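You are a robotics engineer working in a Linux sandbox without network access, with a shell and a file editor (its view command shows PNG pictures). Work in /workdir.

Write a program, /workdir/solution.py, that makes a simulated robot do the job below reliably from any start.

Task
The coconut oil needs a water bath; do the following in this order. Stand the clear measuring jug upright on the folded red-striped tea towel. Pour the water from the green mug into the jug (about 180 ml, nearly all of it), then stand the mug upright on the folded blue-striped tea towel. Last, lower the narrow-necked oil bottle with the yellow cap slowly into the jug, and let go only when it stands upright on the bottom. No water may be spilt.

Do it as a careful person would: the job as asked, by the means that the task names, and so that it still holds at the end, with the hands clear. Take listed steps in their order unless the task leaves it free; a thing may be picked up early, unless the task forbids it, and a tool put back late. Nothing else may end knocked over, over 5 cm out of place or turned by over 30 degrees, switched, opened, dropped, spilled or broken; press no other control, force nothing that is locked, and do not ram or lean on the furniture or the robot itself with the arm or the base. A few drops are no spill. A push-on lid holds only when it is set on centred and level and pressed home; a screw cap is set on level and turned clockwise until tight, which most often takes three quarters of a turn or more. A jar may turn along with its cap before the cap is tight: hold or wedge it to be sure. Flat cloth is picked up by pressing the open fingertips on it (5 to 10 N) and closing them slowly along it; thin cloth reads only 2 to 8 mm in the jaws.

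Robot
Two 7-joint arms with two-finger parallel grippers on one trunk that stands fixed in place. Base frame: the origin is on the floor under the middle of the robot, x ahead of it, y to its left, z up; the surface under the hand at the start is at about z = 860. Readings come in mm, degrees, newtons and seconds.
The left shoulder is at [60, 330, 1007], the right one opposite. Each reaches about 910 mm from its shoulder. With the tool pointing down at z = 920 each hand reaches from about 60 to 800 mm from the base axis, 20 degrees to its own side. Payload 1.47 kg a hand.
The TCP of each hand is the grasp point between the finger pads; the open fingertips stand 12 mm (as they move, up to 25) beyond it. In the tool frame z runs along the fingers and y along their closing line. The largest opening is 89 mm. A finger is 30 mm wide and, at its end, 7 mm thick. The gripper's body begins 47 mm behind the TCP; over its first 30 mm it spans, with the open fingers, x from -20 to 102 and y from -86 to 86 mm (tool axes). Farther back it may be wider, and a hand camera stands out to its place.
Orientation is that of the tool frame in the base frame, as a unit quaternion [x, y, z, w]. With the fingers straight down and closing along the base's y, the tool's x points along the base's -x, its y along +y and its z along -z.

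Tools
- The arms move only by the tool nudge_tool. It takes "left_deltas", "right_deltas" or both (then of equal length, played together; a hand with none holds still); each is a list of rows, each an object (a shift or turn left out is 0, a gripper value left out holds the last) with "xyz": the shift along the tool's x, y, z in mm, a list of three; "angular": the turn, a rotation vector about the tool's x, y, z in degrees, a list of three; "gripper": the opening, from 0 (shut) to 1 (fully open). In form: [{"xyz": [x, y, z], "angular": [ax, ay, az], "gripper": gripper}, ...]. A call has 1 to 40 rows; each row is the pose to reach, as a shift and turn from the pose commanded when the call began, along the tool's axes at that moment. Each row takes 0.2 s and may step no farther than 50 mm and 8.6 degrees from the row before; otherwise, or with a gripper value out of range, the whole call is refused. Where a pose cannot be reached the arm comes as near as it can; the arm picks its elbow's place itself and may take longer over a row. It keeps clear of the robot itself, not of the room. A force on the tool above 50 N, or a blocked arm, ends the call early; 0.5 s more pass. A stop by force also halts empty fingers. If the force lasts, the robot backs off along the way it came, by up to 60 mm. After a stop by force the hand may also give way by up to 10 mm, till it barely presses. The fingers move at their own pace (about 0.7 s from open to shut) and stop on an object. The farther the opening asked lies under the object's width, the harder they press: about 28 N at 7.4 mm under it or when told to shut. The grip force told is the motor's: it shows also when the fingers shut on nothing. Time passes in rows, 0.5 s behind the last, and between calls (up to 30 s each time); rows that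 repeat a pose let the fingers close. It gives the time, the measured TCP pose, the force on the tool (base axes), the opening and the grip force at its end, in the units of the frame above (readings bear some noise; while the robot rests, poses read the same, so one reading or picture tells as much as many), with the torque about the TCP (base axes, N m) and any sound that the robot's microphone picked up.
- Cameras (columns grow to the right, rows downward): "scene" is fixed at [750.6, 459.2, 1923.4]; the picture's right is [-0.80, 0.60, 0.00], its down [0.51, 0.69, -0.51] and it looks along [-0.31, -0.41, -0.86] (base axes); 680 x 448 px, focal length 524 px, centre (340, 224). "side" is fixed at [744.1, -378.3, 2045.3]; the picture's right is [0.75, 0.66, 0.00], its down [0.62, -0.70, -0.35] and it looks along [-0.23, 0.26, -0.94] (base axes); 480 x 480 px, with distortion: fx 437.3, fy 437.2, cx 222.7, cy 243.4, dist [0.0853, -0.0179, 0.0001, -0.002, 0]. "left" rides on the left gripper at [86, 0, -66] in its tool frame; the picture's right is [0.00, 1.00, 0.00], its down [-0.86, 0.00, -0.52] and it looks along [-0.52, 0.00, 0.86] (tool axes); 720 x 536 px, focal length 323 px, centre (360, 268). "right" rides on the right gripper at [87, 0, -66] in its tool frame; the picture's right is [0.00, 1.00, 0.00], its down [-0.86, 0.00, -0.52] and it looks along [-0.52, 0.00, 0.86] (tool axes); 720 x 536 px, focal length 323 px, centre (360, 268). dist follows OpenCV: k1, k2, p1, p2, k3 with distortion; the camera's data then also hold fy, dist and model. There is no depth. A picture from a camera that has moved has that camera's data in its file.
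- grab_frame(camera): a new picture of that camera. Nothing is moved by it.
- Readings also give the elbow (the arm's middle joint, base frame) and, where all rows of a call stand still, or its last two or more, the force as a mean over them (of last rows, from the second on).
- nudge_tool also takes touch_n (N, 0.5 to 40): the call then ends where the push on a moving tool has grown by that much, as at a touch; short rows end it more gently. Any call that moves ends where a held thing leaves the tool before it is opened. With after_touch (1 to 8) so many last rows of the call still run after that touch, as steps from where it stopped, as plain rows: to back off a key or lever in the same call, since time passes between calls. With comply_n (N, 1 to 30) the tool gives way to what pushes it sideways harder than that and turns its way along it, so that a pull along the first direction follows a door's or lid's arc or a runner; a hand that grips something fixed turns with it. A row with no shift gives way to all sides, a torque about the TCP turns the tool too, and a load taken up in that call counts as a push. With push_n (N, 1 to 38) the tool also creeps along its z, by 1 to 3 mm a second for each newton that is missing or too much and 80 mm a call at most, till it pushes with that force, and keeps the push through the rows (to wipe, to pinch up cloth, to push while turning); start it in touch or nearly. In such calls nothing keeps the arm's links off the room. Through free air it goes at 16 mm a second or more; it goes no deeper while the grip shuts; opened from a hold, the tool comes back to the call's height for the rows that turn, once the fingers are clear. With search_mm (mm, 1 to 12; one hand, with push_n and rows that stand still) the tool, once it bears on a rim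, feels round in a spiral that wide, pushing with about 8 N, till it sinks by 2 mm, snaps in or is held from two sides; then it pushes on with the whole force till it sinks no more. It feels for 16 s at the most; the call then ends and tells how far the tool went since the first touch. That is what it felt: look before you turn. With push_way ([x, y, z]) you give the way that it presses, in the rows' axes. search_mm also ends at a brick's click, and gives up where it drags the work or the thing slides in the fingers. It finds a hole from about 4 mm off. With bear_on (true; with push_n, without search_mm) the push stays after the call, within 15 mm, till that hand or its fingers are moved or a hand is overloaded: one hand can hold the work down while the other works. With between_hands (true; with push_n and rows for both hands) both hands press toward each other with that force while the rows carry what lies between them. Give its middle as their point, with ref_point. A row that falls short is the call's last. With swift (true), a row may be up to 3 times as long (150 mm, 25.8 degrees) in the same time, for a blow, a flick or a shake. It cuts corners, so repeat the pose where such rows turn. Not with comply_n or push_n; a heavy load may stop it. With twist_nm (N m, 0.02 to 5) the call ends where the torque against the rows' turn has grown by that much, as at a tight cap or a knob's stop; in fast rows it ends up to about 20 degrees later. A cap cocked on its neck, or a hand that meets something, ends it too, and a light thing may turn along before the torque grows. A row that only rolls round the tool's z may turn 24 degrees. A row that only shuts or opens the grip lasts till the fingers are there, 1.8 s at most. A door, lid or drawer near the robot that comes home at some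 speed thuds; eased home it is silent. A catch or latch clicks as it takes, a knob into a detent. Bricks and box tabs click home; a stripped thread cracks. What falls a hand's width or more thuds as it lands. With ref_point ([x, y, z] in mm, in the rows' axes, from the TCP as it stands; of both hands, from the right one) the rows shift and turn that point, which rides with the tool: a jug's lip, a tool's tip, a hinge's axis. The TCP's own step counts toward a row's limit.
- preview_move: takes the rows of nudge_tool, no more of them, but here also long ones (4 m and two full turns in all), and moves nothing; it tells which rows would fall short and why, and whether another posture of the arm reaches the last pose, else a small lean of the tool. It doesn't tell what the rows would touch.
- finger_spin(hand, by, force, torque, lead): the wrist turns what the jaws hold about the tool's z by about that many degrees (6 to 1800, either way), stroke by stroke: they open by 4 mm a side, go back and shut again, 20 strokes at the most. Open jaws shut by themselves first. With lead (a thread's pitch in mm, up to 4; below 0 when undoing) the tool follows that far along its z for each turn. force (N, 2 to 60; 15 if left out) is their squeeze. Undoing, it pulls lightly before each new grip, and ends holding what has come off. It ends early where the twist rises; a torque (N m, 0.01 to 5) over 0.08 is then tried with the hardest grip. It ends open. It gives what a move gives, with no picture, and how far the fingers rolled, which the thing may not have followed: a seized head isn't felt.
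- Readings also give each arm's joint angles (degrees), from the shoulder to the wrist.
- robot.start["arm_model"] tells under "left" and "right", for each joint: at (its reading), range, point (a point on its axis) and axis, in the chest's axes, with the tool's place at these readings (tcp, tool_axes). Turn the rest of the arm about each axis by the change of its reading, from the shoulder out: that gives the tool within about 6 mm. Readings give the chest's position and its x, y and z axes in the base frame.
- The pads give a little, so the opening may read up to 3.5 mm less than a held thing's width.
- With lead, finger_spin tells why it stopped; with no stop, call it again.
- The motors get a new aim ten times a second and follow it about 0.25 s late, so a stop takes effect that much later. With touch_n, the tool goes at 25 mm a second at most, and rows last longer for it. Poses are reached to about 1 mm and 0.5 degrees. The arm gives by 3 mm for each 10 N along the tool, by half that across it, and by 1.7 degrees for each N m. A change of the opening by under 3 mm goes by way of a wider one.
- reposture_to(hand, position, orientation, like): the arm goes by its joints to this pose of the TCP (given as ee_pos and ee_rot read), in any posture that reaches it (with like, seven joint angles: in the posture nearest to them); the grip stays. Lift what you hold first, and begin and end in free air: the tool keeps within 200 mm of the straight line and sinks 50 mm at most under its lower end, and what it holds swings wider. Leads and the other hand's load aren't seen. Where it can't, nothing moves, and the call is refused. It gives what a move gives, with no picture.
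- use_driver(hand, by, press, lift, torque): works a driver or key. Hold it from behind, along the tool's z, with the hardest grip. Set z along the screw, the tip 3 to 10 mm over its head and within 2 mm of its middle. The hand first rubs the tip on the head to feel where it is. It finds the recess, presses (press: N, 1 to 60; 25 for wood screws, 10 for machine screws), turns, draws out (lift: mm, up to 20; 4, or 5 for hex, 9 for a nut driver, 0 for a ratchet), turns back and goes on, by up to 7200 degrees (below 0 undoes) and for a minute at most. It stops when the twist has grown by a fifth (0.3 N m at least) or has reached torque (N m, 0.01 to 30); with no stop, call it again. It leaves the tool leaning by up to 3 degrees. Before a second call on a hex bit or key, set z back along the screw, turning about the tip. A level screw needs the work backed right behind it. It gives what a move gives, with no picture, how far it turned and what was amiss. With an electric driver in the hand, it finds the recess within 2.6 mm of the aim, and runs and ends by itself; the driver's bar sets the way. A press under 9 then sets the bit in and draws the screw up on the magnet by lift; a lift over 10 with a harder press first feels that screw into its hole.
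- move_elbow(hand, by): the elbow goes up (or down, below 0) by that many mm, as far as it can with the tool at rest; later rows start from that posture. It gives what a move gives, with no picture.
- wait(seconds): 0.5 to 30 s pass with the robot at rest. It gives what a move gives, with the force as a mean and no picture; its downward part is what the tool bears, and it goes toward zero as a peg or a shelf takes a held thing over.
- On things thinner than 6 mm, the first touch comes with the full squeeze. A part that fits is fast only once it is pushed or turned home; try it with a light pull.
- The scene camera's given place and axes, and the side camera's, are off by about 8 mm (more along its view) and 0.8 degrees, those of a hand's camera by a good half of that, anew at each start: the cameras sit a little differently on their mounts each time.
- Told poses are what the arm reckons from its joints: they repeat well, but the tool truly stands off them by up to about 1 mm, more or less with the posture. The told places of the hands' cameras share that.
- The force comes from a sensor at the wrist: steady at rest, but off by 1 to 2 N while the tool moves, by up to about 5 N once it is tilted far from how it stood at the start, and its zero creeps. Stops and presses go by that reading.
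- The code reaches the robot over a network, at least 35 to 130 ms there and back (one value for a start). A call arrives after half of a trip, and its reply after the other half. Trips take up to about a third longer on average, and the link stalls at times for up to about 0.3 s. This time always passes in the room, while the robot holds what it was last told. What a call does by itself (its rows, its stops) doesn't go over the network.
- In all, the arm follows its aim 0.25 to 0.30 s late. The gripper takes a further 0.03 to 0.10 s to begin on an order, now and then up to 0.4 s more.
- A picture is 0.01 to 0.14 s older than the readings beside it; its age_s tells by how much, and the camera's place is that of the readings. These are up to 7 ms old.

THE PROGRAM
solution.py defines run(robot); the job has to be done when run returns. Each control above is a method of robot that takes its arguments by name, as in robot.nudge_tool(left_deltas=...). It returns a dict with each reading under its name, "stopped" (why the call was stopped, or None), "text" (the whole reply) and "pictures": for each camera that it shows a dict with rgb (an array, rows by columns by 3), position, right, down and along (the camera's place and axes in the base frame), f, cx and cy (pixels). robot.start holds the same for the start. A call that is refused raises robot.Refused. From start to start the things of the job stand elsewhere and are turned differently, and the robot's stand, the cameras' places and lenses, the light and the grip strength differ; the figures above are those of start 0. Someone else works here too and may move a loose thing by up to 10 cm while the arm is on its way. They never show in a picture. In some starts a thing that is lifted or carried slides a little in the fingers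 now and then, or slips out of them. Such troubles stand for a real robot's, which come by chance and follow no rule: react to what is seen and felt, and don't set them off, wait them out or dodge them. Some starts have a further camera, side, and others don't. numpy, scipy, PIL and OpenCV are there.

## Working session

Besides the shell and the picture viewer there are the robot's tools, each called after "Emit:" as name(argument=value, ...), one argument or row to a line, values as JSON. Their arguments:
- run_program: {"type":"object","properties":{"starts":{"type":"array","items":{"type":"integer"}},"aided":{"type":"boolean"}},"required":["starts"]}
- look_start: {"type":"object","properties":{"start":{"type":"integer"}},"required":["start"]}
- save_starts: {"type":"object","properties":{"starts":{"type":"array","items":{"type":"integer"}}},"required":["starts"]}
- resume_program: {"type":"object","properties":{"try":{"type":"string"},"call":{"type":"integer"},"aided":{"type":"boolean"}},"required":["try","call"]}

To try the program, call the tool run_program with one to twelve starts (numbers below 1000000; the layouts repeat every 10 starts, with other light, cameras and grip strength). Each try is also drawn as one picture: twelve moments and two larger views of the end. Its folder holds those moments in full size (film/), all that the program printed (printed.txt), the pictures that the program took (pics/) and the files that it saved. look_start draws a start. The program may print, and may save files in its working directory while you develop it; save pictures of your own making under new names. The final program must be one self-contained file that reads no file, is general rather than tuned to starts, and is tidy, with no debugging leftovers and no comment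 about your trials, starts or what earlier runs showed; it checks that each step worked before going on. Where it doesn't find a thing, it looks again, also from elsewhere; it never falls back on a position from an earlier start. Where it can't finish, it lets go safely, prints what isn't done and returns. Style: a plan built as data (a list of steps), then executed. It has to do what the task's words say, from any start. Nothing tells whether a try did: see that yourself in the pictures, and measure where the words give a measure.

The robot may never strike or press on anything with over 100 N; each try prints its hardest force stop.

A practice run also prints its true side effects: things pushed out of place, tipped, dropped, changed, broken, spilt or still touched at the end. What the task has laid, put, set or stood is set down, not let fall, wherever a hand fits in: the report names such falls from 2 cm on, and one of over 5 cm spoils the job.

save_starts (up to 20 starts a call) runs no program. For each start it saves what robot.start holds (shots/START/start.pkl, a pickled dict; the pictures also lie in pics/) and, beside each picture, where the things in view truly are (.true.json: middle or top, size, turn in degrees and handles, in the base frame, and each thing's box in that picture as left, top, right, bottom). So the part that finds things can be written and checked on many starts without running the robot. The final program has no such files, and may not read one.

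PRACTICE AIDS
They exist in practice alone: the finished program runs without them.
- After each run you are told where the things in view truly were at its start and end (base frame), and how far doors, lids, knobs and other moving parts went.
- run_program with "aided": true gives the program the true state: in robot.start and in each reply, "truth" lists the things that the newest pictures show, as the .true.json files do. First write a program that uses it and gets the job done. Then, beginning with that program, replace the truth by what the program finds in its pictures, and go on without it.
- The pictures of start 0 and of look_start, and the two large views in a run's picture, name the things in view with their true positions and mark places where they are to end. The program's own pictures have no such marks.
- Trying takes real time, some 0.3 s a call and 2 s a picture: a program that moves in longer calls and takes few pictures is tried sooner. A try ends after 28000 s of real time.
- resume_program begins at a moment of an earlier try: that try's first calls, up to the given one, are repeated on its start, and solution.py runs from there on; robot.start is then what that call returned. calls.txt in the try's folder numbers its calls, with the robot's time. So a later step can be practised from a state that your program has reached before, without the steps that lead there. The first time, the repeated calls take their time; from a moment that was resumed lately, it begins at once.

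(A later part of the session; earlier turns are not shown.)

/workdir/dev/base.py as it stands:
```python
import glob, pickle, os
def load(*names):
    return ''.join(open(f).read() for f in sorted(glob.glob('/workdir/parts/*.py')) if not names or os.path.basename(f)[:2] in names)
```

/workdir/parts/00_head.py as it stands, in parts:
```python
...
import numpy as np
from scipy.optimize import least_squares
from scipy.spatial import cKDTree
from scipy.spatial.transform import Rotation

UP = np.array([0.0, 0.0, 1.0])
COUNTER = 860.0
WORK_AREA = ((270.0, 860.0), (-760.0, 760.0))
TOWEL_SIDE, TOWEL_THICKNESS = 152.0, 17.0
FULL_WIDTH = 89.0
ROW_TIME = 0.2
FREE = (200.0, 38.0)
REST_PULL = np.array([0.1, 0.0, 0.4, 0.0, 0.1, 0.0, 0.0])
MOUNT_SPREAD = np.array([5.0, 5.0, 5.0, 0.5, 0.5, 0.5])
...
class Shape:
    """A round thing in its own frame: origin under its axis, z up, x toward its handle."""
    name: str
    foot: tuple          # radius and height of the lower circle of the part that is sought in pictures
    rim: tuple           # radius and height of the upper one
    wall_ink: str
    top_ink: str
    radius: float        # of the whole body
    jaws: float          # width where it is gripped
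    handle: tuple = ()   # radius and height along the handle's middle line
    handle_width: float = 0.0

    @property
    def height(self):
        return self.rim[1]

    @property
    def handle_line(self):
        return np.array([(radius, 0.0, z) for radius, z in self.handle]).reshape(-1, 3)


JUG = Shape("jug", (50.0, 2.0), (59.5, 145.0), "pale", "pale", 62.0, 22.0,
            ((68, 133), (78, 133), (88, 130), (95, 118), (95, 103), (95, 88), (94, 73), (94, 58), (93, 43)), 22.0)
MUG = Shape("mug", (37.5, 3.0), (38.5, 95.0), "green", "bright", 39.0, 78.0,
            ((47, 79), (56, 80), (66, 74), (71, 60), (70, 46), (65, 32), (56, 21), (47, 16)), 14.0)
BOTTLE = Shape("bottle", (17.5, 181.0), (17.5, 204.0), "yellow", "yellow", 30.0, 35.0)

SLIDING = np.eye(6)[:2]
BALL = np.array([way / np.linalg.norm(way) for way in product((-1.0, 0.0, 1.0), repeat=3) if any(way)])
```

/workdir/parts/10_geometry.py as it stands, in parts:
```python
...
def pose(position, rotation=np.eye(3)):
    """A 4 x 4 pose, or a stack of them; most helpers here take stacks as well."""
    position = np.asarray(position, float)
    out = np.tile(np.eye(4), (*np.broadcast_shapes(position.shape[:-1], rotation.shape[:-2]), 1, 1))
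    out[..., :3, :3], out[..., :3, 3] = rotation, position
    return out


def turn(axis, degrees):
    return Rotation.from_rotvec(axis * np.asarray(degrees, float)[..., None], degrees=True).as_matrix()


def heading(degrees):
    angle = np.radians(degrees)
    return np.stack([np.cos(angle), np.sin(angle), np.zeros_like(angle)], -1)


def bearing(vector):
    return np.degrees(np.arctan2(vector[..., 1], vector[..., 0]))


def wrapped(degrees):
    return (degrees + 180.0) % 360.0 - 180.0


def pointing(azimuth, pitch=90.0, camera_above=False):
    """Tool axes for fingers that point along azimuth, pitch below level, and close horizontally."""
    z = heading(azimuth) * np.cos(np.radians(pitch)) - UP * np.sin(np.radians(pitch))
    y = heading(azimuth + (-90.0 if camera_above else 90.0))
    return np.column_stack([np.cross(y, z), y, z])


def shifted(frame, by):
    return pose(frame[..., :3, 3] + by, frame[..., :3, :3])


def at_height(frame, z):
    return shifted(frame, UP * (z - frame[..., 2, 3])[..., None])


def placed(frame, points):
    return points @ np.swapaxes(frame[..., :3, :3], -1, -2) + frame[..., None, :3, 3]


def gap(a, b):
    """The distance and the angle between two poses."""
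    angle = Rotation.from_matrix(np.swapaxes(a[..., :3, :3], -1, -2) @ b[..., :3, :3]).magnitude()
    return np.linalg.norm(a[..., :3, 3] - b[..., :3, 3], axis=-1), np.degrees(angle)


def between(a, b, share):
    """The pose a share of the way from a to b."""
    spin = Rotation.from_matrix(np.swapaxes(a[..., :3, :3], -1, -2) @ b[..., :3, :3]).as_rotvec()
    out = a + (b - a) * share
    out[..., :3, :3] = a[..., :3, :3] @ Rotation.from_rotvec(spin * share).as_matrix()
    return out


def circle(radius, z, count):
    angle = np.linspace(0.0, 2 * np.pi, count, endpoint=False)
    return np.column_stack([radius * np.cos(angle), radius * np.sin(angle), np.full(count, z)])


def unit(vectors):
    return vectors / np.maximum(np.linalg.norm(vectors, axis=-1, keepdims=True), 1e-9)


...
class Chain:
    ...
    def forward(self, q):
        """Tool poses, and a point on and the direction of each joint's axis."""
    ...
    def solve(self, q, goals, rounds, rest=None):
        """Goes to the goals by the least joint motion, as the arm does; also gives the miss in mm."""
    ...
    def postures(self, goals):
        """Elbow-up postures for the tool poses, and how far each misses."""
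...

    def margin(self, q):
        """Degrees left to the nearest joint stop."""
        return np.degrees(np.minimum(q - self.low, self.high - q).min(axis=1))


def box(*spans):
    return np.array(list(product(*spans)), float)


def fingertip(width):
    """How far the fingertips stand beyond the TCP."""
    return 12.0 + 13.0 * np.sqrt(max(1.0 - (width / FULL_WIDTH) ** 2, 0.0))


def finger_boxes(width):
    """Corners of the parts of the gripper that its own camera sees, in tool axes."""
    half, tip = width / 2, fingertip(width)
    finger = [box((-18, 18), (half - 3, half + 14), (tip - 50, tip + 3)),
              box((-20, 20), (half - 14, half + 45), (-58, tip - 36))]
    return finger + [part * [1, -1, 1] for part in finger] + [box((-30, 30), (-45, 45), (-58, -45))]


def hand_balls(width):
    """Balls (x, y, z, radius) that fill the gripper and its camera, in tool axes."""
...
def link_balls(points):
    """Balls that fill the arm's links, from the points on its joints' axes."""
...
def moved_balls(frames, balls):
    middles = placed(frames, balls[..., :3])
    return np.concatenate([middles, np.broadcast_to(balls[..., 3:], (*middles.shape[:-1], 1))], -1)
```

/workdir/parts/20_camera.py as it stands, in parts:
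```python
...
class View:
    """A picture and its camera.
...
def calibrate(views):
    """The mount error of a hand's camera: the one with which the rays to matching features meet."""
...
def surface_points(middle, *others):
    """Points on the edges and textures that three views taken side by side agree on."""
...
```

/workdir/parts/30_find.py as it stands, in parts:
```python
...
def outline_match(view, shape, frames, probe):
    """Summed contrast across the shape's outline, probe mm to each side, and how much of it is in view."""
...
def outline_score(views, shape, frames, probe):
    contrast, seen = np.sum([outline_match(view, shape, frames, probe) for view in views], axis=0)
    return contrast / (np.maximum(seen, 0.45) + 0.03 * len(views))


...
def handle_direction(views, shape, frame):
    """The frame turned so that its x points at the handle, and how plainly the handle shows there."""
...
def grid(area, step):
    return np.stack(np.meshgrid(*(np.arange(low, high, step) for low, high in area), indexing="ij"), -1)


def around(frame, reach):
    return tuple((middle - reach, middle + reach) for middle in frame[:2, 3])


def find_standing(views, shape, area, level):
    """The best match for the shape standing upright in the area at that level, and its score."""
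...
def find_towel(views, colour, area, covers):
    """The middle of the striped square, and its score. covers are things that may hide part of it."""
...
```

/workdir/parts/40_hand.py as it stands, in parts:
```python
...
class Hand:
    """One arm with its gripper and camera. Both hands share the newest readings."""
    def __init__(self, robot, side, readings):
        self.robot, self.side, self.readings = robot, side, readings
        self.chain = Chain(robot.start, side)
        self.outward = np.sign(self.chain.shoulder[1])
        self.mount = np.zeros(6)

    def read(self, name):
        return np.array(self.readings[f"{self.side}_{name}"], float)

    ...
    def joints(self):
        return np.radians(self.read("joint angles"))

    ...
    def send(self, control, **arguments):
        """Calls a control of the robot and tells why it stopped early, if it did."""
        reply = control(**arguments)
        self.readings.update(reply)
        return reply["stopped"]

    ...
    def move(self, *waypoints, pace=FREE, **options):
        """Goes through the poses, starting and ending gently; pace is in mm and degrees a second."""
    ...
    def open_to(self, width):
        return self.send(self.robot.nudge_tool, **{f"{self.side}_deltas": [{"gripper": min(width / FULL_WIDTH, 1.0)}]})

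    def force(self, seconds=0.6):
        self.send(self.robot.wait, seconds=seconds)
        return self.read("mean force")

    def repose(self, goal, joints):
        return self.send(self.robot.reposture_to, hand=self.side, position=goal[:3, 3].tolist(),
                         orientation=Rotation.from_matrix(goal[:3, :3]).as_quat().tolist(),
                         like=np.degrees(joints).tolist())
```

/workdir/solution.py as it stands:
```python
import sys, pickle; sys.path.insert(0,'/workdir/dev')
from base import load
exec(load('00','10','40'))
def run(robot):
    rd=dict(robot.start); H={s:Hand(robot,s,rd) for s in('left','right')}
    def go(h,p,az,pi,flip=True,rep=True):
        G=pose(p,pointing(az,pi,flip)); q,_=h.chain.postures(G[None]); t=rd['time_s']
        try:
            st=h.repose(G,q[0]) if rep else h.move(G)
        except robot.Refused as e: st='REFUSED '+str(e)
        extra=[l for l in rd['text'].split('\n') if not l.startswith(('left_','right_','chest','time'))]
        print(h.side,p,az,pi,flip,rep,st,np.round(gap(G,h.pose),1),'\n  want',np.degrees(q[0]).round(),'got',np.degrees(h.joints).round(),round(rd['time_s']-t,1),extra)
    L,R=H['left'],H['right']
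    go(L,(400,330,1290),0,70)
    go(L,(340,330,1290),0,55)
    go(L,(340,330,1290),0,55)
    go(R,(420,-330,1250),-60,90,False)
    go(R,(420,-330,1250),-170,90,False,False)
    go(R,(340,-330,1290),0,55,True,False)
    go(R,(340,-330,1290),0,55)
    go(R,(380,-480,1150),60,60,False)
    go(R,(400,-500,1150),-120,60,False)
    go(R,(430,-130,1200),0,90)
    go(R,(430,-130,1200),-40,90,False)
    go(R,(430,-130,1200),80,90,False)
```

View /workdir/viz/a.png

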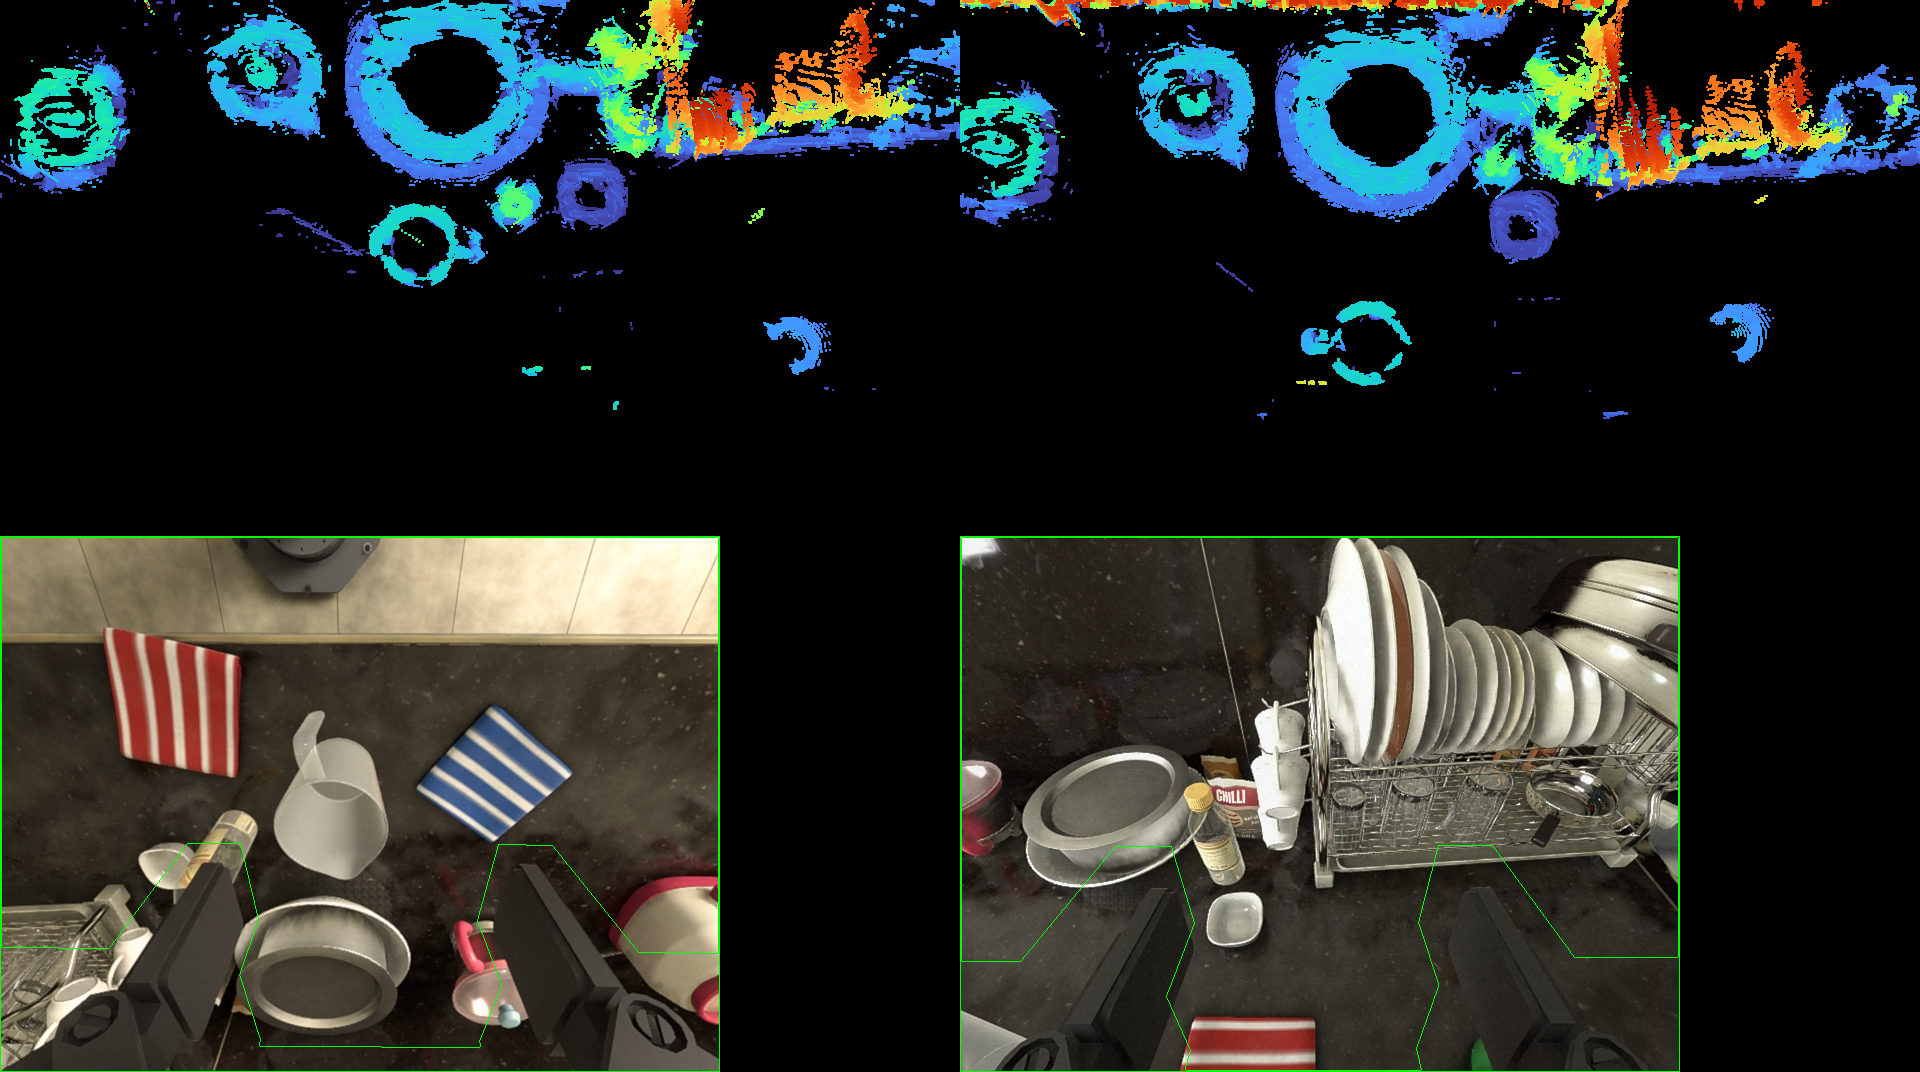

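```bash
cd /workdir; python3 - <<'E'
s=open('parts/10_geometry.py').read()
s=s.replace("box((-18, 18), (half - 3, half + 14), (tip - 50, tip + 3))","box((-16.5, 16.5), (half - 2, half + 11), (tip - 50, tip + 1))")
s=s.replace("box((-20, 20), (half - 14, half + 45), (-58, tip - 36))","box((-18, 18), (half - 8, half + 42), (-56, tip - 42))")
s=s.replace('''    def margin(self, q):''','''    def swing(self, q, goals, steps=12):
        """The postures on the straight way through the joints' space."""
        return [q + (goals - q) * share for share in np.linspace(0.0, 1.0, steps + 1)[1:]]

    def margin(self, q):''')
open('parts/10_geometry.py','w').write(s)
s=open('parts/30_find.py').read()
s=s.replace('''    contrast, seen = np.sum([outline_match(view, shape, frames, probe) for view in views], axis=0)
    return contrast / (np.maximum(seen, 0.45) + 0.03 * len(views))''','''    """Mean contrast across the outline, from about 0 to 1; near views count more."""
    weights = np.array([1 / np.linalg.norm(view.origin - frames[:, :3, 3].mean(0)) for view in views])
    matches = [outline_match(view, shape, frames, probe) for view in views]
    contrast, seen = np.tensordot(weights / weights.max(), matches, 1)
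    return contrast / (np.maximum(seen, 0.35) + 0.03 * len(views))''')
s=s.replace("def around(frame, reach):","def area_around(frame, reach):")
open('parts/30_find.py','w').write(s)
s=open('parts/00_head.py').read()
s=s.replace("from scipy.spatial import cKDTree\n","").replace("from scipy.optimize","from scipy import ndimage\nfrom scipy.optimize")
s=s.replace("FREE = (200.0, 38.0)\n",'''FREE, CARRY, GENTLE, CREEP = (200.0, 38.0), (110.0, 28.0), (45.0, 15.0), (10.0, 5.0)   # mm and degrees a second
POURING = (40.0, 9.0)
POUR_TILTS = (25.0, 42.0, 55.0, 70.0, 88.0, 106.0)
WATER_ML = 180.0
JUG_FLOOR = 4.0
''')
s=s.replace('''    jaws: float          # width where it is gripped
''','''    jaws: float          # width where it is gripped
    opening: float       # of the fingers as they come
''')
s=s.replace('62.0, 22.0,','62.0, 22.0, 60.0,').replace('39.0, 78.0,','39.0, 78.0, FULL_WIDTH,').replace('30.0, 35.0)','30.0, 35.0, 62.0)')
s=s.replace('''.reshape(-1, 3)

''','''.reshape(-1, 3)

    @property
    def balls(self):
        """Balls (x, y, z, radius) that roughly fill it."""
        body = [(0, 0, z, self.radius) for z in np.linspace(0.7 * self.radius, self.height - self.radius, 4)]
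        return np.array(body + [(radius, 0, z, self.handle_width / 2) for radius, z in self.handle[1::3]])

    @property
    def hull(self):
        return np.vstack([circle(self.radius, 0.0, 12), circle(self.radius, self.height, 12), self.handle_line])

''')
s+='''

class Mishap(Exception):
    """Something went otherwise than planned; the step can be tried again."""


@dataclass
class Thing:
    shape: Shape
    frame: np.ndarray            # where it was last seen or put
    holder: "Hand" = None
    in_hand: np.ndarray = None   # its frame in the holder's tool axes

    @property
    def now(self):
        return self.holder.pose @ self.in_hand if self.holder else self.frame
'''
open('parts/00_head.py','w').write(s)
E
cat > parts/50_plan.py <<'E'


# ---------------------------------------------------------------- planning

class Clutter:
    """Whatever else stands on the counter, as the distance to it from any point."""
    CELL = 10.0
    CORNER = np.array([100.0, -1000.0, COUNTER])
    CELLS = (100, 200, 75)

    def __init__(self, points):
        cells = np.round((points - self.CORNER) / self.CELL).astype(int)
        cells = cells[((cells >= (0, 0, 4)) & (cells < self.CELLS)).all(1)]
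        hits = np.zeros(self.CELLS, int)
        np.add.at(hits, tuple(cells.T), 1)
        solid = np.flip(np.logical_or.accumulate(np.flip(hits >= 4, 2), 2), 2)
        patches, _ = ndimage.label(solid[..., 0], np.ones((3, 3)))
        solid &= (np.bincount(patches.ravel())[patches] >= 15)[..., None]
        self.field = self.CELL * ndimage.distance_transform_edt(~solid)

    def distance(self, points):
        cells = np.moveaxis((points - self.CORNER) / self.CELL, -1, 0)
        return ndimage.map_coordinates(self.field, cells, order=1, mode="nearest")


def posts_of(thing):
    """Upright cylinders (x, y, radius, bottom, top) round a thing and its handle."""
    shape, frame = thing.shape, thing.now
    posts = [(*frame[:2, 3], shape.radius, frame[2, 3], frame[2, 3] + shape.height)]
    if shape.handle:
        line = placed(frame, shape.handle_line)
        posts.append((*line[:, :2].mean(0), 22.0, frame[2, 3], line[:, 2].max() + 6))
    return posts


def post_distance(points, posts):
    x, y, radius, bottom, top = np.array(posts).T
    beside = np.hypot(points[..., :1] - x, points[..., 1:2] - y) - radius
    beyond = np.maximum(bottom - points[..., 2:], points[..., 2:] - top)
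    return (np.hypot(beside.clip(0), beyond.clip(0)) + np.maximum(beside, beyond).clip(None, 0)).min(-1)


class Rehearsal:
    """Plays an arm's moves in thought, many at once, and prices them; what cannot be done costs infinity."""

    def __init__(self, chain, width, clutter, posts):
        self.chain, self.hand, self.clutter, self.posts = chain, hand_balls(width), clutter, posts

    def room(self, balls):
        points = balls[..., :3]
        return np.minimum(self.clutter.distance(points), post_distance(points, self.posts)) - balls[..., 3]

    def price(self, q, load=None):
        """Prices of the joints' stops and of the room left round the links, the hand and the load."""
        tool, points, _ = self.chain.forward(q)
        parts = [(self.chain.margin(q), 6.0, 35.0)]
        for balls, least, ample in ((link_balls(points), 15.0, 90.0), (moved_balls(tool, self.hand), 4.0, 45.0)):
            over_counter = np.where(balls[..., 0] > 200, balls[..., 2] - balls[..., 3] - COUNTER, np.inf)
            parts.append((np.minimum(self.room(balls), over_counter).min(1), least, ample))
        parts.append((self.room(moved_balls(tool, load)).min(1) if load is not None else np.full(len(q), np.inf),
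                      -8.0, 45.0))
        return np.column_stack([np.where(left < least, np.inf, 6 * ((ample - left).clip(0) / (ample - least)) ** 2)
                                for left, least, ample in parts])

    def swing(self, q, goals):
        """The price of going from one posture to each of the goals by the joints."""
        return np.max([self.price(each) for each in self.chain.swing(q, goals)], axis=0).sum(1)

    def follow(self, q, cost, stops, loads=None):
        """Follows the stops (routes by stops of tool poses); gives the last postures and the grown costs."""
        q, cost, worst = q.copy(), cost.copy(), np.zeros((len(q), 4))
        start = self.chain.forward(q)[0]
        for end in np.swapaxes(stops, 0, 1):
            live = np.isfinite(cost + worst.sum(1))
            if not live.any():
                break
            distance, angle = gap(start[live], end[live])
            steps = int(np.ceil(max(distance.max() / 40, angle.max() / 12, 1e-3)))
            for share in np.linspace(0.0, 1.0, steps + 1)[1:]:
                after, miss = self.chain.solve(q[live], between(start[live], end[live], share), 3)
                swung = np.degrees(np.abs(after - q[live]).max(1))
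                strain = swung / np.maximum(distance / 4 + angle, 10.0) * steps
                price = self.price(after, None if loads is None else loads[live])
                price[:, 0] += np.where((miss > 1.0) | (strain > 4.0), np.inf, (strain - 1.8).clip(0) ** 2)
                cost[live] += 0.004 * swung + 0.03 * price.sum(1)
                q[live], worst[live] = after, np.maximum(worst[live], price)
            start = end
        return q, cost + worst.sum(1)


def grasps_for(shape):
    """Tool poses in the thing's own frame, and how much less each is liked than the best."""
    if shape is JUG:
        return [(pose((86.0, 0.0, 108.0), pointing(180.0, pitch, inside)), (90.0 - pitch) / 30 + 1.5 * inside)
                for pitch, inside in product((90.0, 75.0, 60.0), (False, True))]
    if shape is MUG:
        # As deep as the gripper's body lets the rim come, and with the handle clear of both fingers.
        depth = {pitch: min((41 - shape.radius * np.cos(np.radians(pitch))) / np.sin(np.radians(pitch)), 36.0)
                 for pitch in (55.0, 65.0, 75.0, 90.0)}
        return [(pose(UP * (shape.height - depth[pitch]), pointing(azimuth, pitch)), abs(np.sin(np.radians(azimuth))))
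                for azimuth, pitch in product((-45, -30, 0, 30, 45, 150, 165, 180, 195, 210), depth)]
    # The fingertips end at the cap's lower edge, above the bottle's shoulder.
    lowest = {pitch: fingertip(shape.jaws) * np.sin(np.radians(pitch)) + 15 * np.cos(np.radians(pitch))
              for pitch in (35.0, 50.0, 65.0, 90.0)}
    return [(pose(UP * (shape.foot[1] - 5 + lowest[pitch]), pointing(azimuth, pitch, True)), (90.0 - pitch) / 60)
            for azimuth, pitch in product(range(0, 360, 15), lowest)]


@dataclass
class Routes:
    """Ways to carry a thing: its frames on the way and at the end, each routes by stops."""
    way: np.ndarray
    ending: np.ndarray
    cost: np.ndarray
    choice: list


def routes_to(start, endings, costs, choices, rise):
    """Low routes from the start to above the first frame of each ending, coming in rise mm over that."""
    parts = []
    for lift, detour in ((22.0, 0.0), (22.0, -110.0), (22.0, 110.0), (60.0, 0.0), (170.0, 0.0)):
        goals = endings[:, 0]
        low = max(start[2, 3], COUNTER + TOWEL_THICKNESS) + lift
        over = at_height(goals, np.maximum(goals[:, 2, 3] + rise, low))
        span = (start[:3, 3] - goals[:, :3, 3]) * (1, 1, 0)
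        beside = shifted(over, unit(span) * np.minimum(np.linalg.norm(span, axis=1, keepdims=True), 160.0))
        first = np.broadcast_to(at_height(start, low), goals.shape)
        last = at_height(beside, low)
        middle = shifted(between(first, last, 0.5), detour * np.cross(UP, unit(span)))
        parts.append((np.stack([first, middle, last, beside, over], 1), costs + lift / 25 + abs(detour) / 100))
    ways, prices = zip(*parts)
    return Routes(np.concatenate(ways), np.concatenate([endings] * len(parts)), np.concatenate(prices),
                  choices * len(parts))


def standing_routes(start, spots, costs, rise, turns=range(-135, 181, 45)):
    """Routes that end with the thing upright on one of the spots, turned any way."""
    choices = list(product(range(len(spots)), turns))
    endings = np.array([[pose(spots[spot], turn(UP, bearing(start[:3, 0]) + by))] for spot, by in choices])
    return routes_to(start, endings, np.array([costs[spot] + abs(by) / 180 for spot, by in choices]), choices, rise)


def pouring_frames(jug, lip, way, clearance, tilts):
    """Frames of the mug as it tips over its lip (a direction in its own frame) into the jug, toward way."""
    inside = 42.0
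    edge = pose(-MUG.rim[0] * heading(lip) - UP * MUG.height)
    frames = []
    for tilt in tilts:
        slope = np.radians(np.clip(tilt, 1e-3, 90.0))
        above = JUG.height + clearance + min(MUG.height * np.cos(slope), inside / np.tan(slope))
        place = jug[:3, 3] + UP * above - heading(way) * (JUG.rim[0] - inside)
        frames.append(pose(place, turn(heading(way + 90.0), tilt) @ turn(UP, way - lip)) @ edge)
    return np.array(frames)


def pouring_routes(start, in_hand, jug):
    """Routes that end by tipping the mug away from the hand, over a lip clear of its handle and the fingers."""
    away = bearing(np.cross(in_hand[1, :3], UP))
    lips = sorted((side for side in (0.0, -20.0, 20.0, -40.0, 40.0) if abs(wrapped(away + side)) > 64), key=abs)[:1]
    choices = [(away + side, way, clearance) for side, way, clearance in product(lips, range(0, 360, 20), (14.0, 32.0))]
    if not choices:
        return None
    endings = np.array([pouring_frames(jug, *choice, (0.0, *POUR_TILTS)) for choice in choices])
    costs = np.array([abs(lip - away) / 30 + clearance / 10 for lip, _, clearance in choices])
    return routes_to(start, endings, costs, choices, 6.0)


def price_routes(rehearsal, shape, options):
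    """Prices each (posture, cost so far, in_hand, routes); gives the best price, option and route."""
    index = [(number, route) for number, option in enumerate(options) for route in range(len(option[3].cost))]
    q, cost, in_hand = (np.array([options[number][part] for number, _ in index]) for part in range(3))
    way, ending, extra = (np.concatenate([getattr(option[3], part) for option in options])
                          for part in ("way", "ending", "cost"))
    to_tool = np.linalg.inv(in_hand)[:, None]
    q, cost = rehearsal.follow(q, cost + extra, way @ to_tool, moved_balls(in_hand, shape.balls))
    _, cost = rehearsal.follow(q, cost, ending @ to_tool)
    return cost.min(), *index[cost.argmin()]
E
cat > parts/60_job.py <<'E'


# ---------------------------------------------------------------- the robot at the counter

class Job:
    """What the robot knows of the counter, and the skills that the steps are made of."""

    def __init__(self, robot):
        self.robot = robot
        readings = dict(robot.start)
        self.hands = [Hand(robot, side, readings) for side in ("left", "right")]
        self.things, self.towels, self.clutter = {}, {}, None
        self.first_places = {}
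        self.poured = 0.0

    def other(self, hand):
        return self.hands[self.hands[0] is hand]

    def by_nearness(self, frame):
        return sorted(self.hands, key=lambda hand: np.linalg.norm(hand.chain.shoulder - frame[:3, 3]))

    # ------------------------------------------------------------ seeing

    def view(self, hand):
        picture = self.robot.grab_frame(camera=hand.side)["pictures"][hand.side]
        other = self.other(hand)
        balls = np.vstack([link_balls(other.chain.forward(other.joints[None])[1])[0] * (1, 1, 1, 0.85),
                           moved_balls(other.pose, hand_balls(other.width))])
        return View(picture, hand.mount, [placed(hand.pose, part) for part in finger_boxes(hand.width)], balls)

    def views(self, *hands):
        """New views in which whatever a hand holds counts as cover."""
        views = [self.view(hand) for hand in hands or self.hands]
        for view in views:
            view.boxes += [placed(thing.now, thing.shape.hull) for thing in self.things.values() if thing.holder]
        return views

    def level_at(self, frame):
        on_towel = any(np.abs(placed(np.linalg.inv(towel), frame[None, :3, 3])[0, :2]).max() < TOWEL_SIDE / 2
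                       for towel in self.towels.values())
        return COUNTER + TOWEL_THICKNESS * on_towel

    def spot(self, shape, views, area, level):
        """The shape's frame if the views show it standing in the area, else None."""
        frame, score = find_standing(views, shape, area, level)
        if abs(self.level_at(frame) - level) > 10:
            frame, score = find_standing(views, shape, area_around(frame, 40), self.level_at(frame))
        log('spot', shape.name, frame, score)
        return frame if score > 0.48 else None

    def locate(self, thing, views):
        """Finds the thing anew, from elsewhere if need be, and tells how far it is from where it was."""
        before = thing.frame
        for reach, sight in ((135, lambda: views), (200, lambda: self.look_round(before))):
            seen = sight()
            frame = self.spot(thing.shape, seen, area_around(before, reach), before[2, 3])
            if frame is not None:
                break
        else:
            raise Mishap(f"the {thing.shape.name} is not seen standing")
        thing.frame = pose(frame[:3, 3], before[:3, :3])
        if thing.shape.handle:
            turned, score = handle_direction(seen, thing.shape, thing.frame)
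            log('handle', thing.shape.name, turned, score)
            if score > 0.15:
                thing.frame = turned
        distance, angle = gap(before, thing.frame)
        return distance + angle

    def locate_towel(self, colour, views):
        before = self.towels[colour]
        for reach, sight in ((110, lambda: views), (200, lambda: self.look_round(before))):
            covers = [placed(thing.frame, thing.shape.hull) for thing in self.things.values() if not thing.holder]
            frame, score = find_towel(sight(), colour, area_around(before, reach), covers)
            log('towel', colour, frame, score)
            if score > 0.3:
                self.towels[colour] = frame
                return gap(before, frame)[0]
        raise Mishap(f"the {colour} towel is not seen")

    def look_round(self, target):
        """Views of the target from other places, by each hand that is free."""
        views = []
        for hand in self.hands:
            if not any(thing.holder is hand for thing in self.things.values()):
                for ahead in (440.0, 300.0):
                    self.watch(hand, target, ahead)
                    views += self.views(hand)
        return views

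    # ------------------------------------------------------------ moving

    def rehearsal(self, hand, width, *but):
        other = self.other(hand)
        balls = np.vstack([link_balls(other.chain.forward(other.joints[None])[1])[0, 3::2],
                           moved_balls(other.pose, np.array([(0, 0, -30, 75), (20, 0, -110, 85.0)]))])
        posts = [(x, y, radius, z - radius, z + radius) for x, y, z, radius in balls] + [(-20.0, 0.0, 40.0, 0.0, 2000.0)]
        posts += [post for thing in self.things.values() if thing.shape not in but and thing.holder is not hand
                  for post in posts_of(thing)]
        return Rehearsal(hand.chain, width, self.clutter, posts)

    def watch(self, hand, target, ahead=340.0, clear_of=None):
        """Takes the empty hand up to its own side of the target, its camera turned on it."""
        keep_off = max(hand.outward * frame[1, 3] for frame in (target, target if clear_of is None else clear_of))
        place = np.array([ahead, hand.outward * np.clip(keep_off + 340, 300, 560), 1280.0])
        goals = np.array([pose(place, pointing(azimuth, pitch, True))
                          for azimuth, pitch in product(range(-90, 91, 15), (10.0, 25.0, 40.0, 55.0, 70.0))])
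        sight = unit(placed(np.linalg.inv(goals), target[None, :3, 3] + 70 * UP)[:, 0] - CAMERA_PLACE)
        q, miss = hand.chain.postures(goals)
        cost = np.degrees(np.arccos(sight @ BEST_SIGHT)) / 10 + 0.5 * np.abs(q[:, ::2]).sum(1) + miss
        if hand.pose[2, 3] < HOVER - 10:
            hand.go(at_height(hand.pose, HOVER))
        for lift in (0.0, 70.0, 70.0):
            hand.go(shifted(hand.pose, UP * lift))
            price = cost + self.rehearsal(hand, FULL_WIDTH).swing(hand.joints, q)
            if np.isfinite(price.min()):
                return hand.travel(goals[price.argmin()], q[price.argmin()])
        raise Mishap(f"the {hand.side} hand has no free way up")

    def plan_grasp(self, hand, thing, routes_for):
        """The grasp (in the thing's frame) and the posture over it from which the carry goes best."""
        grasps, cost = map(np.array, zip(*grasps_for(thing.shape)))
        tools = thing.frame @ grasps
        hovers = at_height(tools, np.maximum(tools[:, 2, 3] + 70, HOVER))
        high, miss = hand.chain.postures(hovers)
        cost = np.where(miss < 1.0, cost, np.inf) + self.rehearsal(hand, thing.shape.opening).swing(hand.joints, high)
        low, cost = self.rehearsal(hand, thing.shape.opening, thing.shape).follow(high, cost, tools[:, None])
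        usable = [(number, routes_for(thing.frame, np.linalg.inv(grasps[number])))
                  for number in np.argsort(cost) if np.isfinite(cost[number])]
        usable = [each for each in usable if each[1] is not None][:16]
        if not usable:
            return None
        options = [(low[number], cost[number], np.linalg.inv(grasps[number]), routes) for number, routes in usable]
        price, option, route = price_routes(self.rehearsal(hand, thing.shape.jaws, thing.shape), thing.shape, options)
        best = usable[option][0]
        log('grasp', hand.side, thing.shape.name, len(usable), price, tools[best], usable[option][1].choice[route])
        return (grasps[best], hovers[best], high[best]) if np.isfinite(price) else None

    def plan_carry(self, thing, routes_for):
        """The best route for the held thing as (way, ending, choice), or None."""
        hand, routes = thing.holder, routes_for(thing.now, thing.in_hand)
        price, _, best = price_routes(self.rehearsal(hand, hand.width), thing.shape,
                                      [(hand.joints, 0.0, thing.in_hand, routes)])
        log('carry', price, routes.choice[best], routes.way[best][0][2, 3])
        return (routes.way[best], routes.ending[best], routes.choice[best]) if np.isfinite(price) else None

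    # ------------------------------------------------------------ handling

    def pick(self, thing, target, routes_for):
        """Takes the thing in a grasp that suits the routes to the target, and lifts it a little."""
        for hand in self.by_nearness(thing.frame):
            self.watch(self.other(hand), target, clear_of=thing.frame)
            self.watch(hand, thing.frame)
            self.locate(thing, self.views())
            plan = self.plan_grasp(hand, thing, routes_for)
            if plan:
                break
        else:
            raise Mishap(f"no hand has a way to carry the {thing.shape.name}")
        grasp, hover, posture = plan
        hand.open_to(thing.shape.opening)
        hand.travel(hover, posture)
        above = thing.shape.height - grasp[2, 3] + 40
        for height in [above] * int(hover[2, 3] - thing.frame[2, 3] - grasp[2, 3] > above + 20) + [0.0]:
            if self.locate(thing, self.views(hand)) > 20:
                raise Mishap(f"the {thing.shape.name} has been moved")
            hand.go(at_height(thing.frame @ grasp, hand.pose[2, 3]), pace=GENTLE)
            if height:
                hand.go(shifted(thing.frame @ grasp, UP * height), pace=CARRY)
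        if hand.move(thing.frame @ grasp, pace=GENTLE, touch_n=4.0):
            raise Mishap(f"the fingers met something on their way to the {thing.shape.name}")
        hand.tare = hand.force()
        hand.open_to(0.0)
        log('closed', hand.width, hand.read('grip_force'), hand.read('wrist_force'), hand.read('ft_torque'))
        if not -7 < hand.width - thing.shape.jaws < 5:
            raise Mishap(f"the fingers did not shut on the {thing.shape.name}")
        thing.holder, thing.in_hand = hand, np.linalg.inv(grasp)
        self.carry(thing, shifted(thing.now, 12 * UP), pace=GENTLE)
        log('weight', hand.tare - hand.force(), hand.read('ft_torque'))

    def carry(self, thing, *frames, pace=CARRY, **options):
        """Moves the held thing through the frames; tells whether a touch ended the move."""
        hand = thing.holder
        stopped = hand.move(*(frame @ np.linalg.inv(thing.in_hand) for frame in frames), pace=pace, **options)
        log('carried', stopped, hand.width, thing)
        if hand.width < thing.shape.jaws - 9:
            thing.frame = at_height(pose(thing.now[:3, 3], thing.frame[:3, :3]), self.level_at(thing.now))
            thing.holder = None
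            raise Mishap(f"the {thing.shape.name} slipped out of the fingers")
        if stopped and "touch_n" not in options:
            raise Mishap(f"a move with the {thing.shape.name} was stopped: {stopped}")
        return bool(stopped)

    def set_down(self, thing, goal):
        """Lowers the thing slowly till it stands at the goal, lets go and lifts the hand away."""
        hand = thing.holder
        if self.carry(thing, shifted(goal, 14 * UP), pace=GENTLE, touch_n=5.0):
            log('early touch')
        elif not self.carry(thing, shifted(goal, -12 * UP), pace=CREEP, touch_n=4.0):
            raise Mishap(f"the {thing.shape.name} found nothing to stand on")
        log('down', thing.now[2, 3] - goal[2, 3], hand.force() - hand.tare)
        thing.frame, thing.holder = at_height(thing.now, goal[2, 3]), None
        hand.open_to(thing.shape.opening)
        hand.go(shifted(hand.pose, 60 * UP), pace=GENTLE)
        hand.go(at_height(hand.pose, max(hand.pose[2, 3], HOVER)))

    def recover(self):
        """After a mishap: empty hands open and go straight up."""
        for hand in self.hands:
            if not any(thing.holder is hand for thing in self.things.values()) and hand.pose[2, 3] < HOVER + 30:
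                hand.open_to(max(hand.width, 60.0) if hand.width < 60 else FULL_WIDTH)
                hand.move(at_height(hand.pose, max(hand.pose[2, 3] + 60, HOVER)), pace=CARRY)
E
cat > parts/70_steps.py <<'E'


# ---------------------------------------------------------------- the steps

def survey(job):
    """Calibrates both hand cameras, finds the things and maps the clutter round them."""
    for hand in job.hands:
        goal = pose((400.0, hand.outward * 380, 1290.0), pointing(0.0, 60.0, True))
        hand.travel(goal, hand.chain.postures(goal[None])[0][0])
    overview, points = [], []
    for hand in job.hands:
        rest, groups = hand.pose, []
        for group in SURVEY:
            groups.append([])
            for (x, y, z), azimuth, pitch in group:
                hand.go(pose((x, hand.outward * y, z), pointing(hand.outward * azimuth, pitch, True)))
                groups[-1].append(job.view(hand))
        hand.go(rest)
        hand.mount, matches = calibrate(sum(groups, []))
        log('mount', hand.mount, matches)
        if matches < 150:
            raise Mishap(f"the {hand.side} camera could not be calibrated")
        overview += [group[0] for group in groups]
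        points += [surface_points(*group) for group in groups if len(group) == 3]
    points = np.vstack(points)
    for colour in ("red", "blue"):
        job.towels[colour], score = find_towel(overview, colour, WORK_AREA, [])
        if score < 0.4:
            raise Mishap(f"the {colour} towel was not found")
    for shape in (JUG, MUG, BOTTLE):
        frame = job.spot(shape, overview, WORK_AREA, COUNTER)
        if frame is None:
            raise Mishap(f"the {shape.name} was not found")
        job.things[shape] = Thing(shape, handle_direction(overview, shape, frame)[0] if shape.handle else frame)
        job.first_places[shape] = frame[:3, 3]
        points = points[post_distance(points, posts_of(job.things[shape])) > 18]
    job.clutter = Clutter(points)
    log('points', points)


def hand_over(job, thing):
    """Stands the thing on bare counter where the other hand reaches it."""
    hand, known = thing.holder, [*job.first_places.values(), *(towel[:3, 3] for towel in job.towels.values())]
    spots = grid(((min(place[0] for place in known), 640.0), (-280.0, 281.0)), 35.0).reshape(-1, 2)
    spots = np.column_stack([spots, np.full(len(spots), COUNTER)])
    room = job.rehearsal(hand, hand.width).room(np.column_stack([spots + 30 * UP, np.zeros(len(spots))]))
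    for towel in job.towels.values():
        room = np.minimum(room, np.abs(placed(np.linalg.inv(towel), spots)[:, :2]).max(1) - TOWEL_SIDE / 2 + 25)
    reach = np.max([np.linalg.norm(spots - each.chain.shoulder, axis=1) for each in job.hands], axis=0)
    cost = np.where(room > 85, reach / 100 - room.clip(0, 150) / 30, np.inf)
    best = np.argsort(cost)[:12]
    route = job.plan_carry(thing, lambda start, _: standing_routes(start, spots[best], cost[best], 22.0))
    if route is None:
        raise Mishap(f"there is no free place for the {thing.shape.name}")
    job.carry(thing, *route[0])
    job.set_down(thing, route[1][0])


def stand_on_towel(job, shape, colour):
    thing = job.things[shape]

    def routes_for(start, _):
        return standing_routes(start, [job.towels[colour][:3, 3]], [0.0], 22.0)

    if thing.holder and job.plan_carry(thing, routes_for) is None:
        hand_over(job, thing)
    if not thing.holder:
        job.pick(thing, job.towels[colour], routes_for)
    job.locate_towel(colour, job.views())
    for _ in range(3):
        route = job.plan_carry(thing, routes_for)
        if route is None:
            raise Mishap(f"there is no way to the {colour} towel")
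        job.carry(thing, *route[0])
        if job.locate_towel(colour, job.views()) < 15:
            return job.set_down(thing, route[1][0])
    raise Mishap(f"the {colour} towel does not keep its place")


def stands_on_towel(job, shape, colour):
    thing, views = job.things[shape], job.views()
    job.locate(thing, views)
    job.locate_towel(colour, views)
    return gap(thing.frame, job.towels[colour])[0] < 30


def pour(job, source, vessel):
    mug, jug = job.things[source], job.things[vessel]

    def routes_for(start, in_hand):
        return pouring_routes(start, in_hand, jug.frame)

    if not mug.holder:
        job.pick(mug, jug.frame, routes_for)
    hand = mug.holder
    job.locate(jug, job.views(job.other(hand)))
    route = job.plan_carry(mug, routes_for)
    if route is None:
        raise Mishap("there is no way to pour into the jug")
    way, _, choice = route
    job.carry(mug, *way)
    if job.locate(jug, job.views(job.other(hand))) > 20:
        raise Mishap("the jug has been moved")
    frames = pouring_frames(jug.frame, *choice, (0.0, *POUR_TILTS))
    job.carry(mug, frames[0], pace=GENTLE)
    full = hand.force(1.5)
    job.carry(mug, *frames[1:3], pace=GENTLE)
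    for frame in frames[3:]:
        job.carry(mug, frame, pace=POURING)
        log('pouring', hand.force() - full)
        log('snap', job)
    log('pouring', hand.force(3.0) - full)
    job.carry(mug, *frames[-2::-1])
    job.poured += (hand.force(1.5) - full)[2] / 0.00981
    log('poured', job.poured)
    job.carry(mug, *way[:1:-1])


def has_poured(job, source, vessel):
    return job.poured > 0.85 * WATER_ML


def lower_into(job, shape, vessel):
    bottle, jug = job.things[shape], job.things[vessel]

    def routes_for(start, _):
        return standing_routes(start, [jug.frame[:3, 3] + UP * JUG_FLOOR], [0.0], JUG.height + 20, range(-90, 91, 30))

    if not bottle.holder:
        job.pick(bottle, jug.frame, routes_for)
    hand = bottle.holder
    job.locate(jug, job.views(job.other(hand)))
    route = job.plan_carry(bottle, routes_for)
    if route is None:
        raise Mishap("there is no way into the jug")
    job.carry(bottle, *route[0])
    if job.locate(jug, job.views(job.other(hand))) > 20:
        raise Mishap("the jug has been moved")
    goal = pose(jug.frame[:3, 3] + UP * JUG_FLOOR, route[1][0][:3, :3])
    job.carry(bottle, at_height(goal, bottle.now[2, 3]), pace=GENTLE)
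    job.set_down(bottle, goal)


def stands_in(job, shape, vessel):
    bottle, jug, views = job.things[shape], job.things[vessel], job.views()
    job.locate(bottle, views)
    return gap(bottle.frame, jug.frame)[0] < 20


def withdraw(job):
    for hand in job.hands:
        job.watch(hand, job.things[JUG].frame)


@dataclass(frozen=True)
class Step:
    words: str
    do: callable
    check: callable = None
    on: tuple = ()


PLAN = [
    Step("find the things", survey),
    Step("stand the jug on the red towel", stand_on_towel, stands_on_towel, (JUG, "red")),
    Step("pour the mug's water into the jug", pour, has_poured, (MUG, JUG)),
    Step("stand the mug on the blue towel", stand_on_towel, stands_on_towel, (MUG, "blue")),
    Step("lower the bottle into the jug", lower_into, stands_in, (BOTTLE, JUG)),
    Step("take the hands clear", withdraw),
]


def carry_out(job, step):
    for _ in range(4):
        try:
            step.do(job, *step.on)
            if step.check is None or step.check(job, *step.on):
                return True
            print(f"{step.words}: not yet as it should be")
        except (Mishap, job.robot.Refused) as trouble:
            print(f"{step.words}: {trouble}")
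            job.recover()
    return False


def run(robot):
    job = Job(robot)
    for number, step in enumerate(PLAN):
        if not carry_out(job, step):
            print("Not done: " + "; ".join(left.words for left in PLAN[number:]))
            return
        print(f"Done: {step.words}")
E
python3 - <<'E'
s=open('parts/40_hand.py').read()
s=s.replace("        self.mount = np.zeros(6)\n","        self.mount, self.tare = np.zeros(6), np.zeros(3)\n")
a=s.index("    def repose(")
s=s[:a]+'''    def go(self, *waypoints, pace=FREE):
        """A move through free air, which has to arrive."""
        if max(gap(self.pose, waypoints[-1])) > 1.0 or len(waypoints) > 1:
            stopped = self.move(*waypoints, pace=pace)
            if stopped or max(gap(self.pose, waypoints[-1])) > 10.0:
                raise Mishap(f"the {self.side} hand did not arrive: {stopped or 'out of reach'}")

    def travel(self, goal, joints):
        """Goes to the pose by the straight way through the joints' space, and ends in that posture."""
        self.go(*self.chain.forward(np.array(self.chain.swing(self.joints, joints)))[0][:-1], goal)
        if np.degrees(np.abs(self.joints - joints).max()) > 8.0:
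            self.send(self.robot.reposture_to, hand=self.side, position=goal[:3, 3].tolist(),
                      orientation=Rotation.from_matrix(goal[:3, :3]).as_quat().tolist(),
                      like=np.degrees(joints).tolist())
            self.force()
        log('travel', self.side, np.degrees(self.joints), np.degrees(joints))
'''
open('parts/40_hand.py','w').write(s)
s=open('parts/00_head.py').read()
s=s.replace("SLIDING =",'''HOVER = COUNTER + 255.0   # a TCP height from which the fingers clear every thing of the job
CAMERA_PLACE = np.array([86.0, 0.0, -66.0])
BEST_SIGHT = np.array([-0.40, 0.0, 0.9165])   # in tool axes: in the picture's middle, clear of the fingers

# Groups of the left hand's poses (place, azimuth, pitch) for the survey; the right hand's are mirrored.
# A group of three is a stereo set.
SURVEY = [
    [((400, 330, 1240), 45, 50)],
    [((440, 270, 1270), 0, 15), ((440, 220, 1270), 0, 15), ((470, 270, 1305), 0, 15)],
    [((400, 200, 1230), -50, 55)],
    [((440, 230, 1260), 0, 48), ((440, 180, 1260), 0, 48), ((395, 230, 1255), 0, 48)],
]

SLIDING =''')
open('parts/00_head.py','w').write(s)
E
cat > dev/hooks.py <<'E'


# ---------------------------------------------------------------- DEV ONLY
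import pickle as _pk, time as _time, traceback as _tb
np.set_printoptions(precision=1, suppress=True, linewidth=170)
_D = dict(views=[], truth={}, t=0.0, calls=0, job=None, t0=_time.time())
def _truth(T):
    o = {}
    for x in T or []:
        n = x['name']
        if n == 'folded tea towel': n = 'red' if x['centre'][1] < 150 else 'blue'
        n = {'measuring jug': 'jug', 'oil bottle': 'bottle', 'jug': None}.get(n, n)
        if n in ('jug', 'mug', 'bottle', 'red', 'blue'):
            off = {'jug': 15, 'mug': 19}.get(n, 0)
            o[n] = (np.r_[x['centre'][:2], x['foot_top_z'][0]] - off * heading(x['yaw']), x['yaw'], x['tilt'], np.array(x['centre']))
    return o
def _f(a):
    if isinstance(a, Thing):
        c = placed(a.now, np.array([[{'jug': 15, 'mug': 19}.get(a.shape.name, 0), 0, {'jug': 72.5, 'mug': 47.5, 'bottle': 100.5}[a.shape.name]]]))[0]
        t = _D['truth'].get(a.shape.name)
        tilt = np.degrees(np.arccos(np.clip(a.now[2, 2], -1, 1)))
        return f"{a.shape.name} foot {a.now[:3, 3].round()} tilt {tilt:.0f}" + (f" | true-est {t[3] - c} tilt {t[2]}" if t else '')
    if isinstance(a, np.ndarray) and a.shape == (4, 4):
        if a[2, 2] > 0.99: return f"{a[:3, 3]} yaw {bearing(a[:3, 0]):.0f}"
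        return f"{a[:3, 3]} az {bearing(np.cross(a[:3,1],UP)):.0f} pitch {np.degrees(np.arcsin(-a[2, 2])):.0f}"
    return f"{a:.2f}" if isinstance(a, float) else str(a)
def log(tag, *a):
    if tag == 'points': _D['points'] = a[0].astype('f4'); return
    if tag == 'snap':
        if _D['truth']: a[0].views()
        return
    extra = ''
    if tag in ('spot', 'handle', 'towel') and a[0] in _D['truth']:
        t = _D['truth'][a[0]]; extra = f"ERR {a[1][:3, 3] - t[0]}" + (f" yaw {wrapped(bearing(a[1][:3, 0]) - t[1]):.0f}" if tag == 'handle' else '') + (f" TILT {t[2]}" if t[2] else '')
    print(f"[{_D['t']:.0f}s #{_D['calls']} v{len(_D['views'])}]", tag, *map(_f, a), extra)
class _Spy:
    def __init__(s, r): s.r = r; s.start = r.start; s.Refused = r.Refused
    def __getattr__(s, n):
        def f(**k):
            out = getattr(s.r, n)(**k); _D['calls'] += 1
            if out.get('truth'):
                new = _truth(out['truth'])
                for name, t in new.items():
                    old = _D['truth'].get(name); held = any(x.holder and x.shape.name == name for x in _D['job'].things.values())
                    if old is not None and not held and np.linalg.norm(old[0] - t[0]) > 4: print(f"   TRUTH #{_D['calls']} {name} {old[0]} -> {t[0]} yaw {old[1]} -> {t[1]} tilt {t[2]}")
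                _D['truth'].update(new)
            _D['t'] = out.get('time_s', _D['t'])
            for key in out:
                if not key.startswith(('left_', 'right_', 'chest', 'time_s', 'text', 'stopped', 'pictures', 'truth', 'taken', 'left joints', 'right joints')): print(f"   NOTE #{_D['calls']}", key, out[key])
            if out['stopped']: print(f"   STOP #{_D['calls']}", out['stopped'])
            return out
        return f
_view, _init, _run = Job.view, Job.__init__, run
def _v(job, hand):
    v = _view(job, hand)
    _D['views'].append(dict(picture={**v.picture, 'rgb': None}, call=_D['calls'], side=hand.side, boxes=list(v.boxes), balls=v.balls, T=hand.pose, width=hand.width, truth=dict(_D['truth']), t=_D['t'],
        things={s.name: (x.now, x.holder.side if x.holder else None) for s, x in job.things.items()}, towels=dict(job.towels)))
    return v
def _i(job, robot): _init(job, robot); _D['job'] = job
Job.view, Job.__init__ = _v, _i
def run(robot):
    _D['truth'] = _truth(robot.start.get('truth'))
    try: _run(_Spy(robot))
    except Exception: print(_tb.format_exc())
    _pk.dump(dict(views=_D['views'], points=_D.get('points'), mount={h.side: h.mount for h in _D['job'].hands}, start={k: v for k, v in robot.start.items() if k != 'pictures'}), open('dev.pkl', 'wb'))
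    print('real', round(_time.time() - _D['t0']), 'cpu', round(_time.process_time()))
E
cat > build.sh <<'E'
#!/bin/bash
cd /workdir; cat parts/*.py dev/hooks.py > solution.py; python3 -c "import ast;ast.parse(open('solution.py').read())" && wc -l solution.py
E
chmod +x build.sh; ./build.sh
```

```text
1260 solution.py
```

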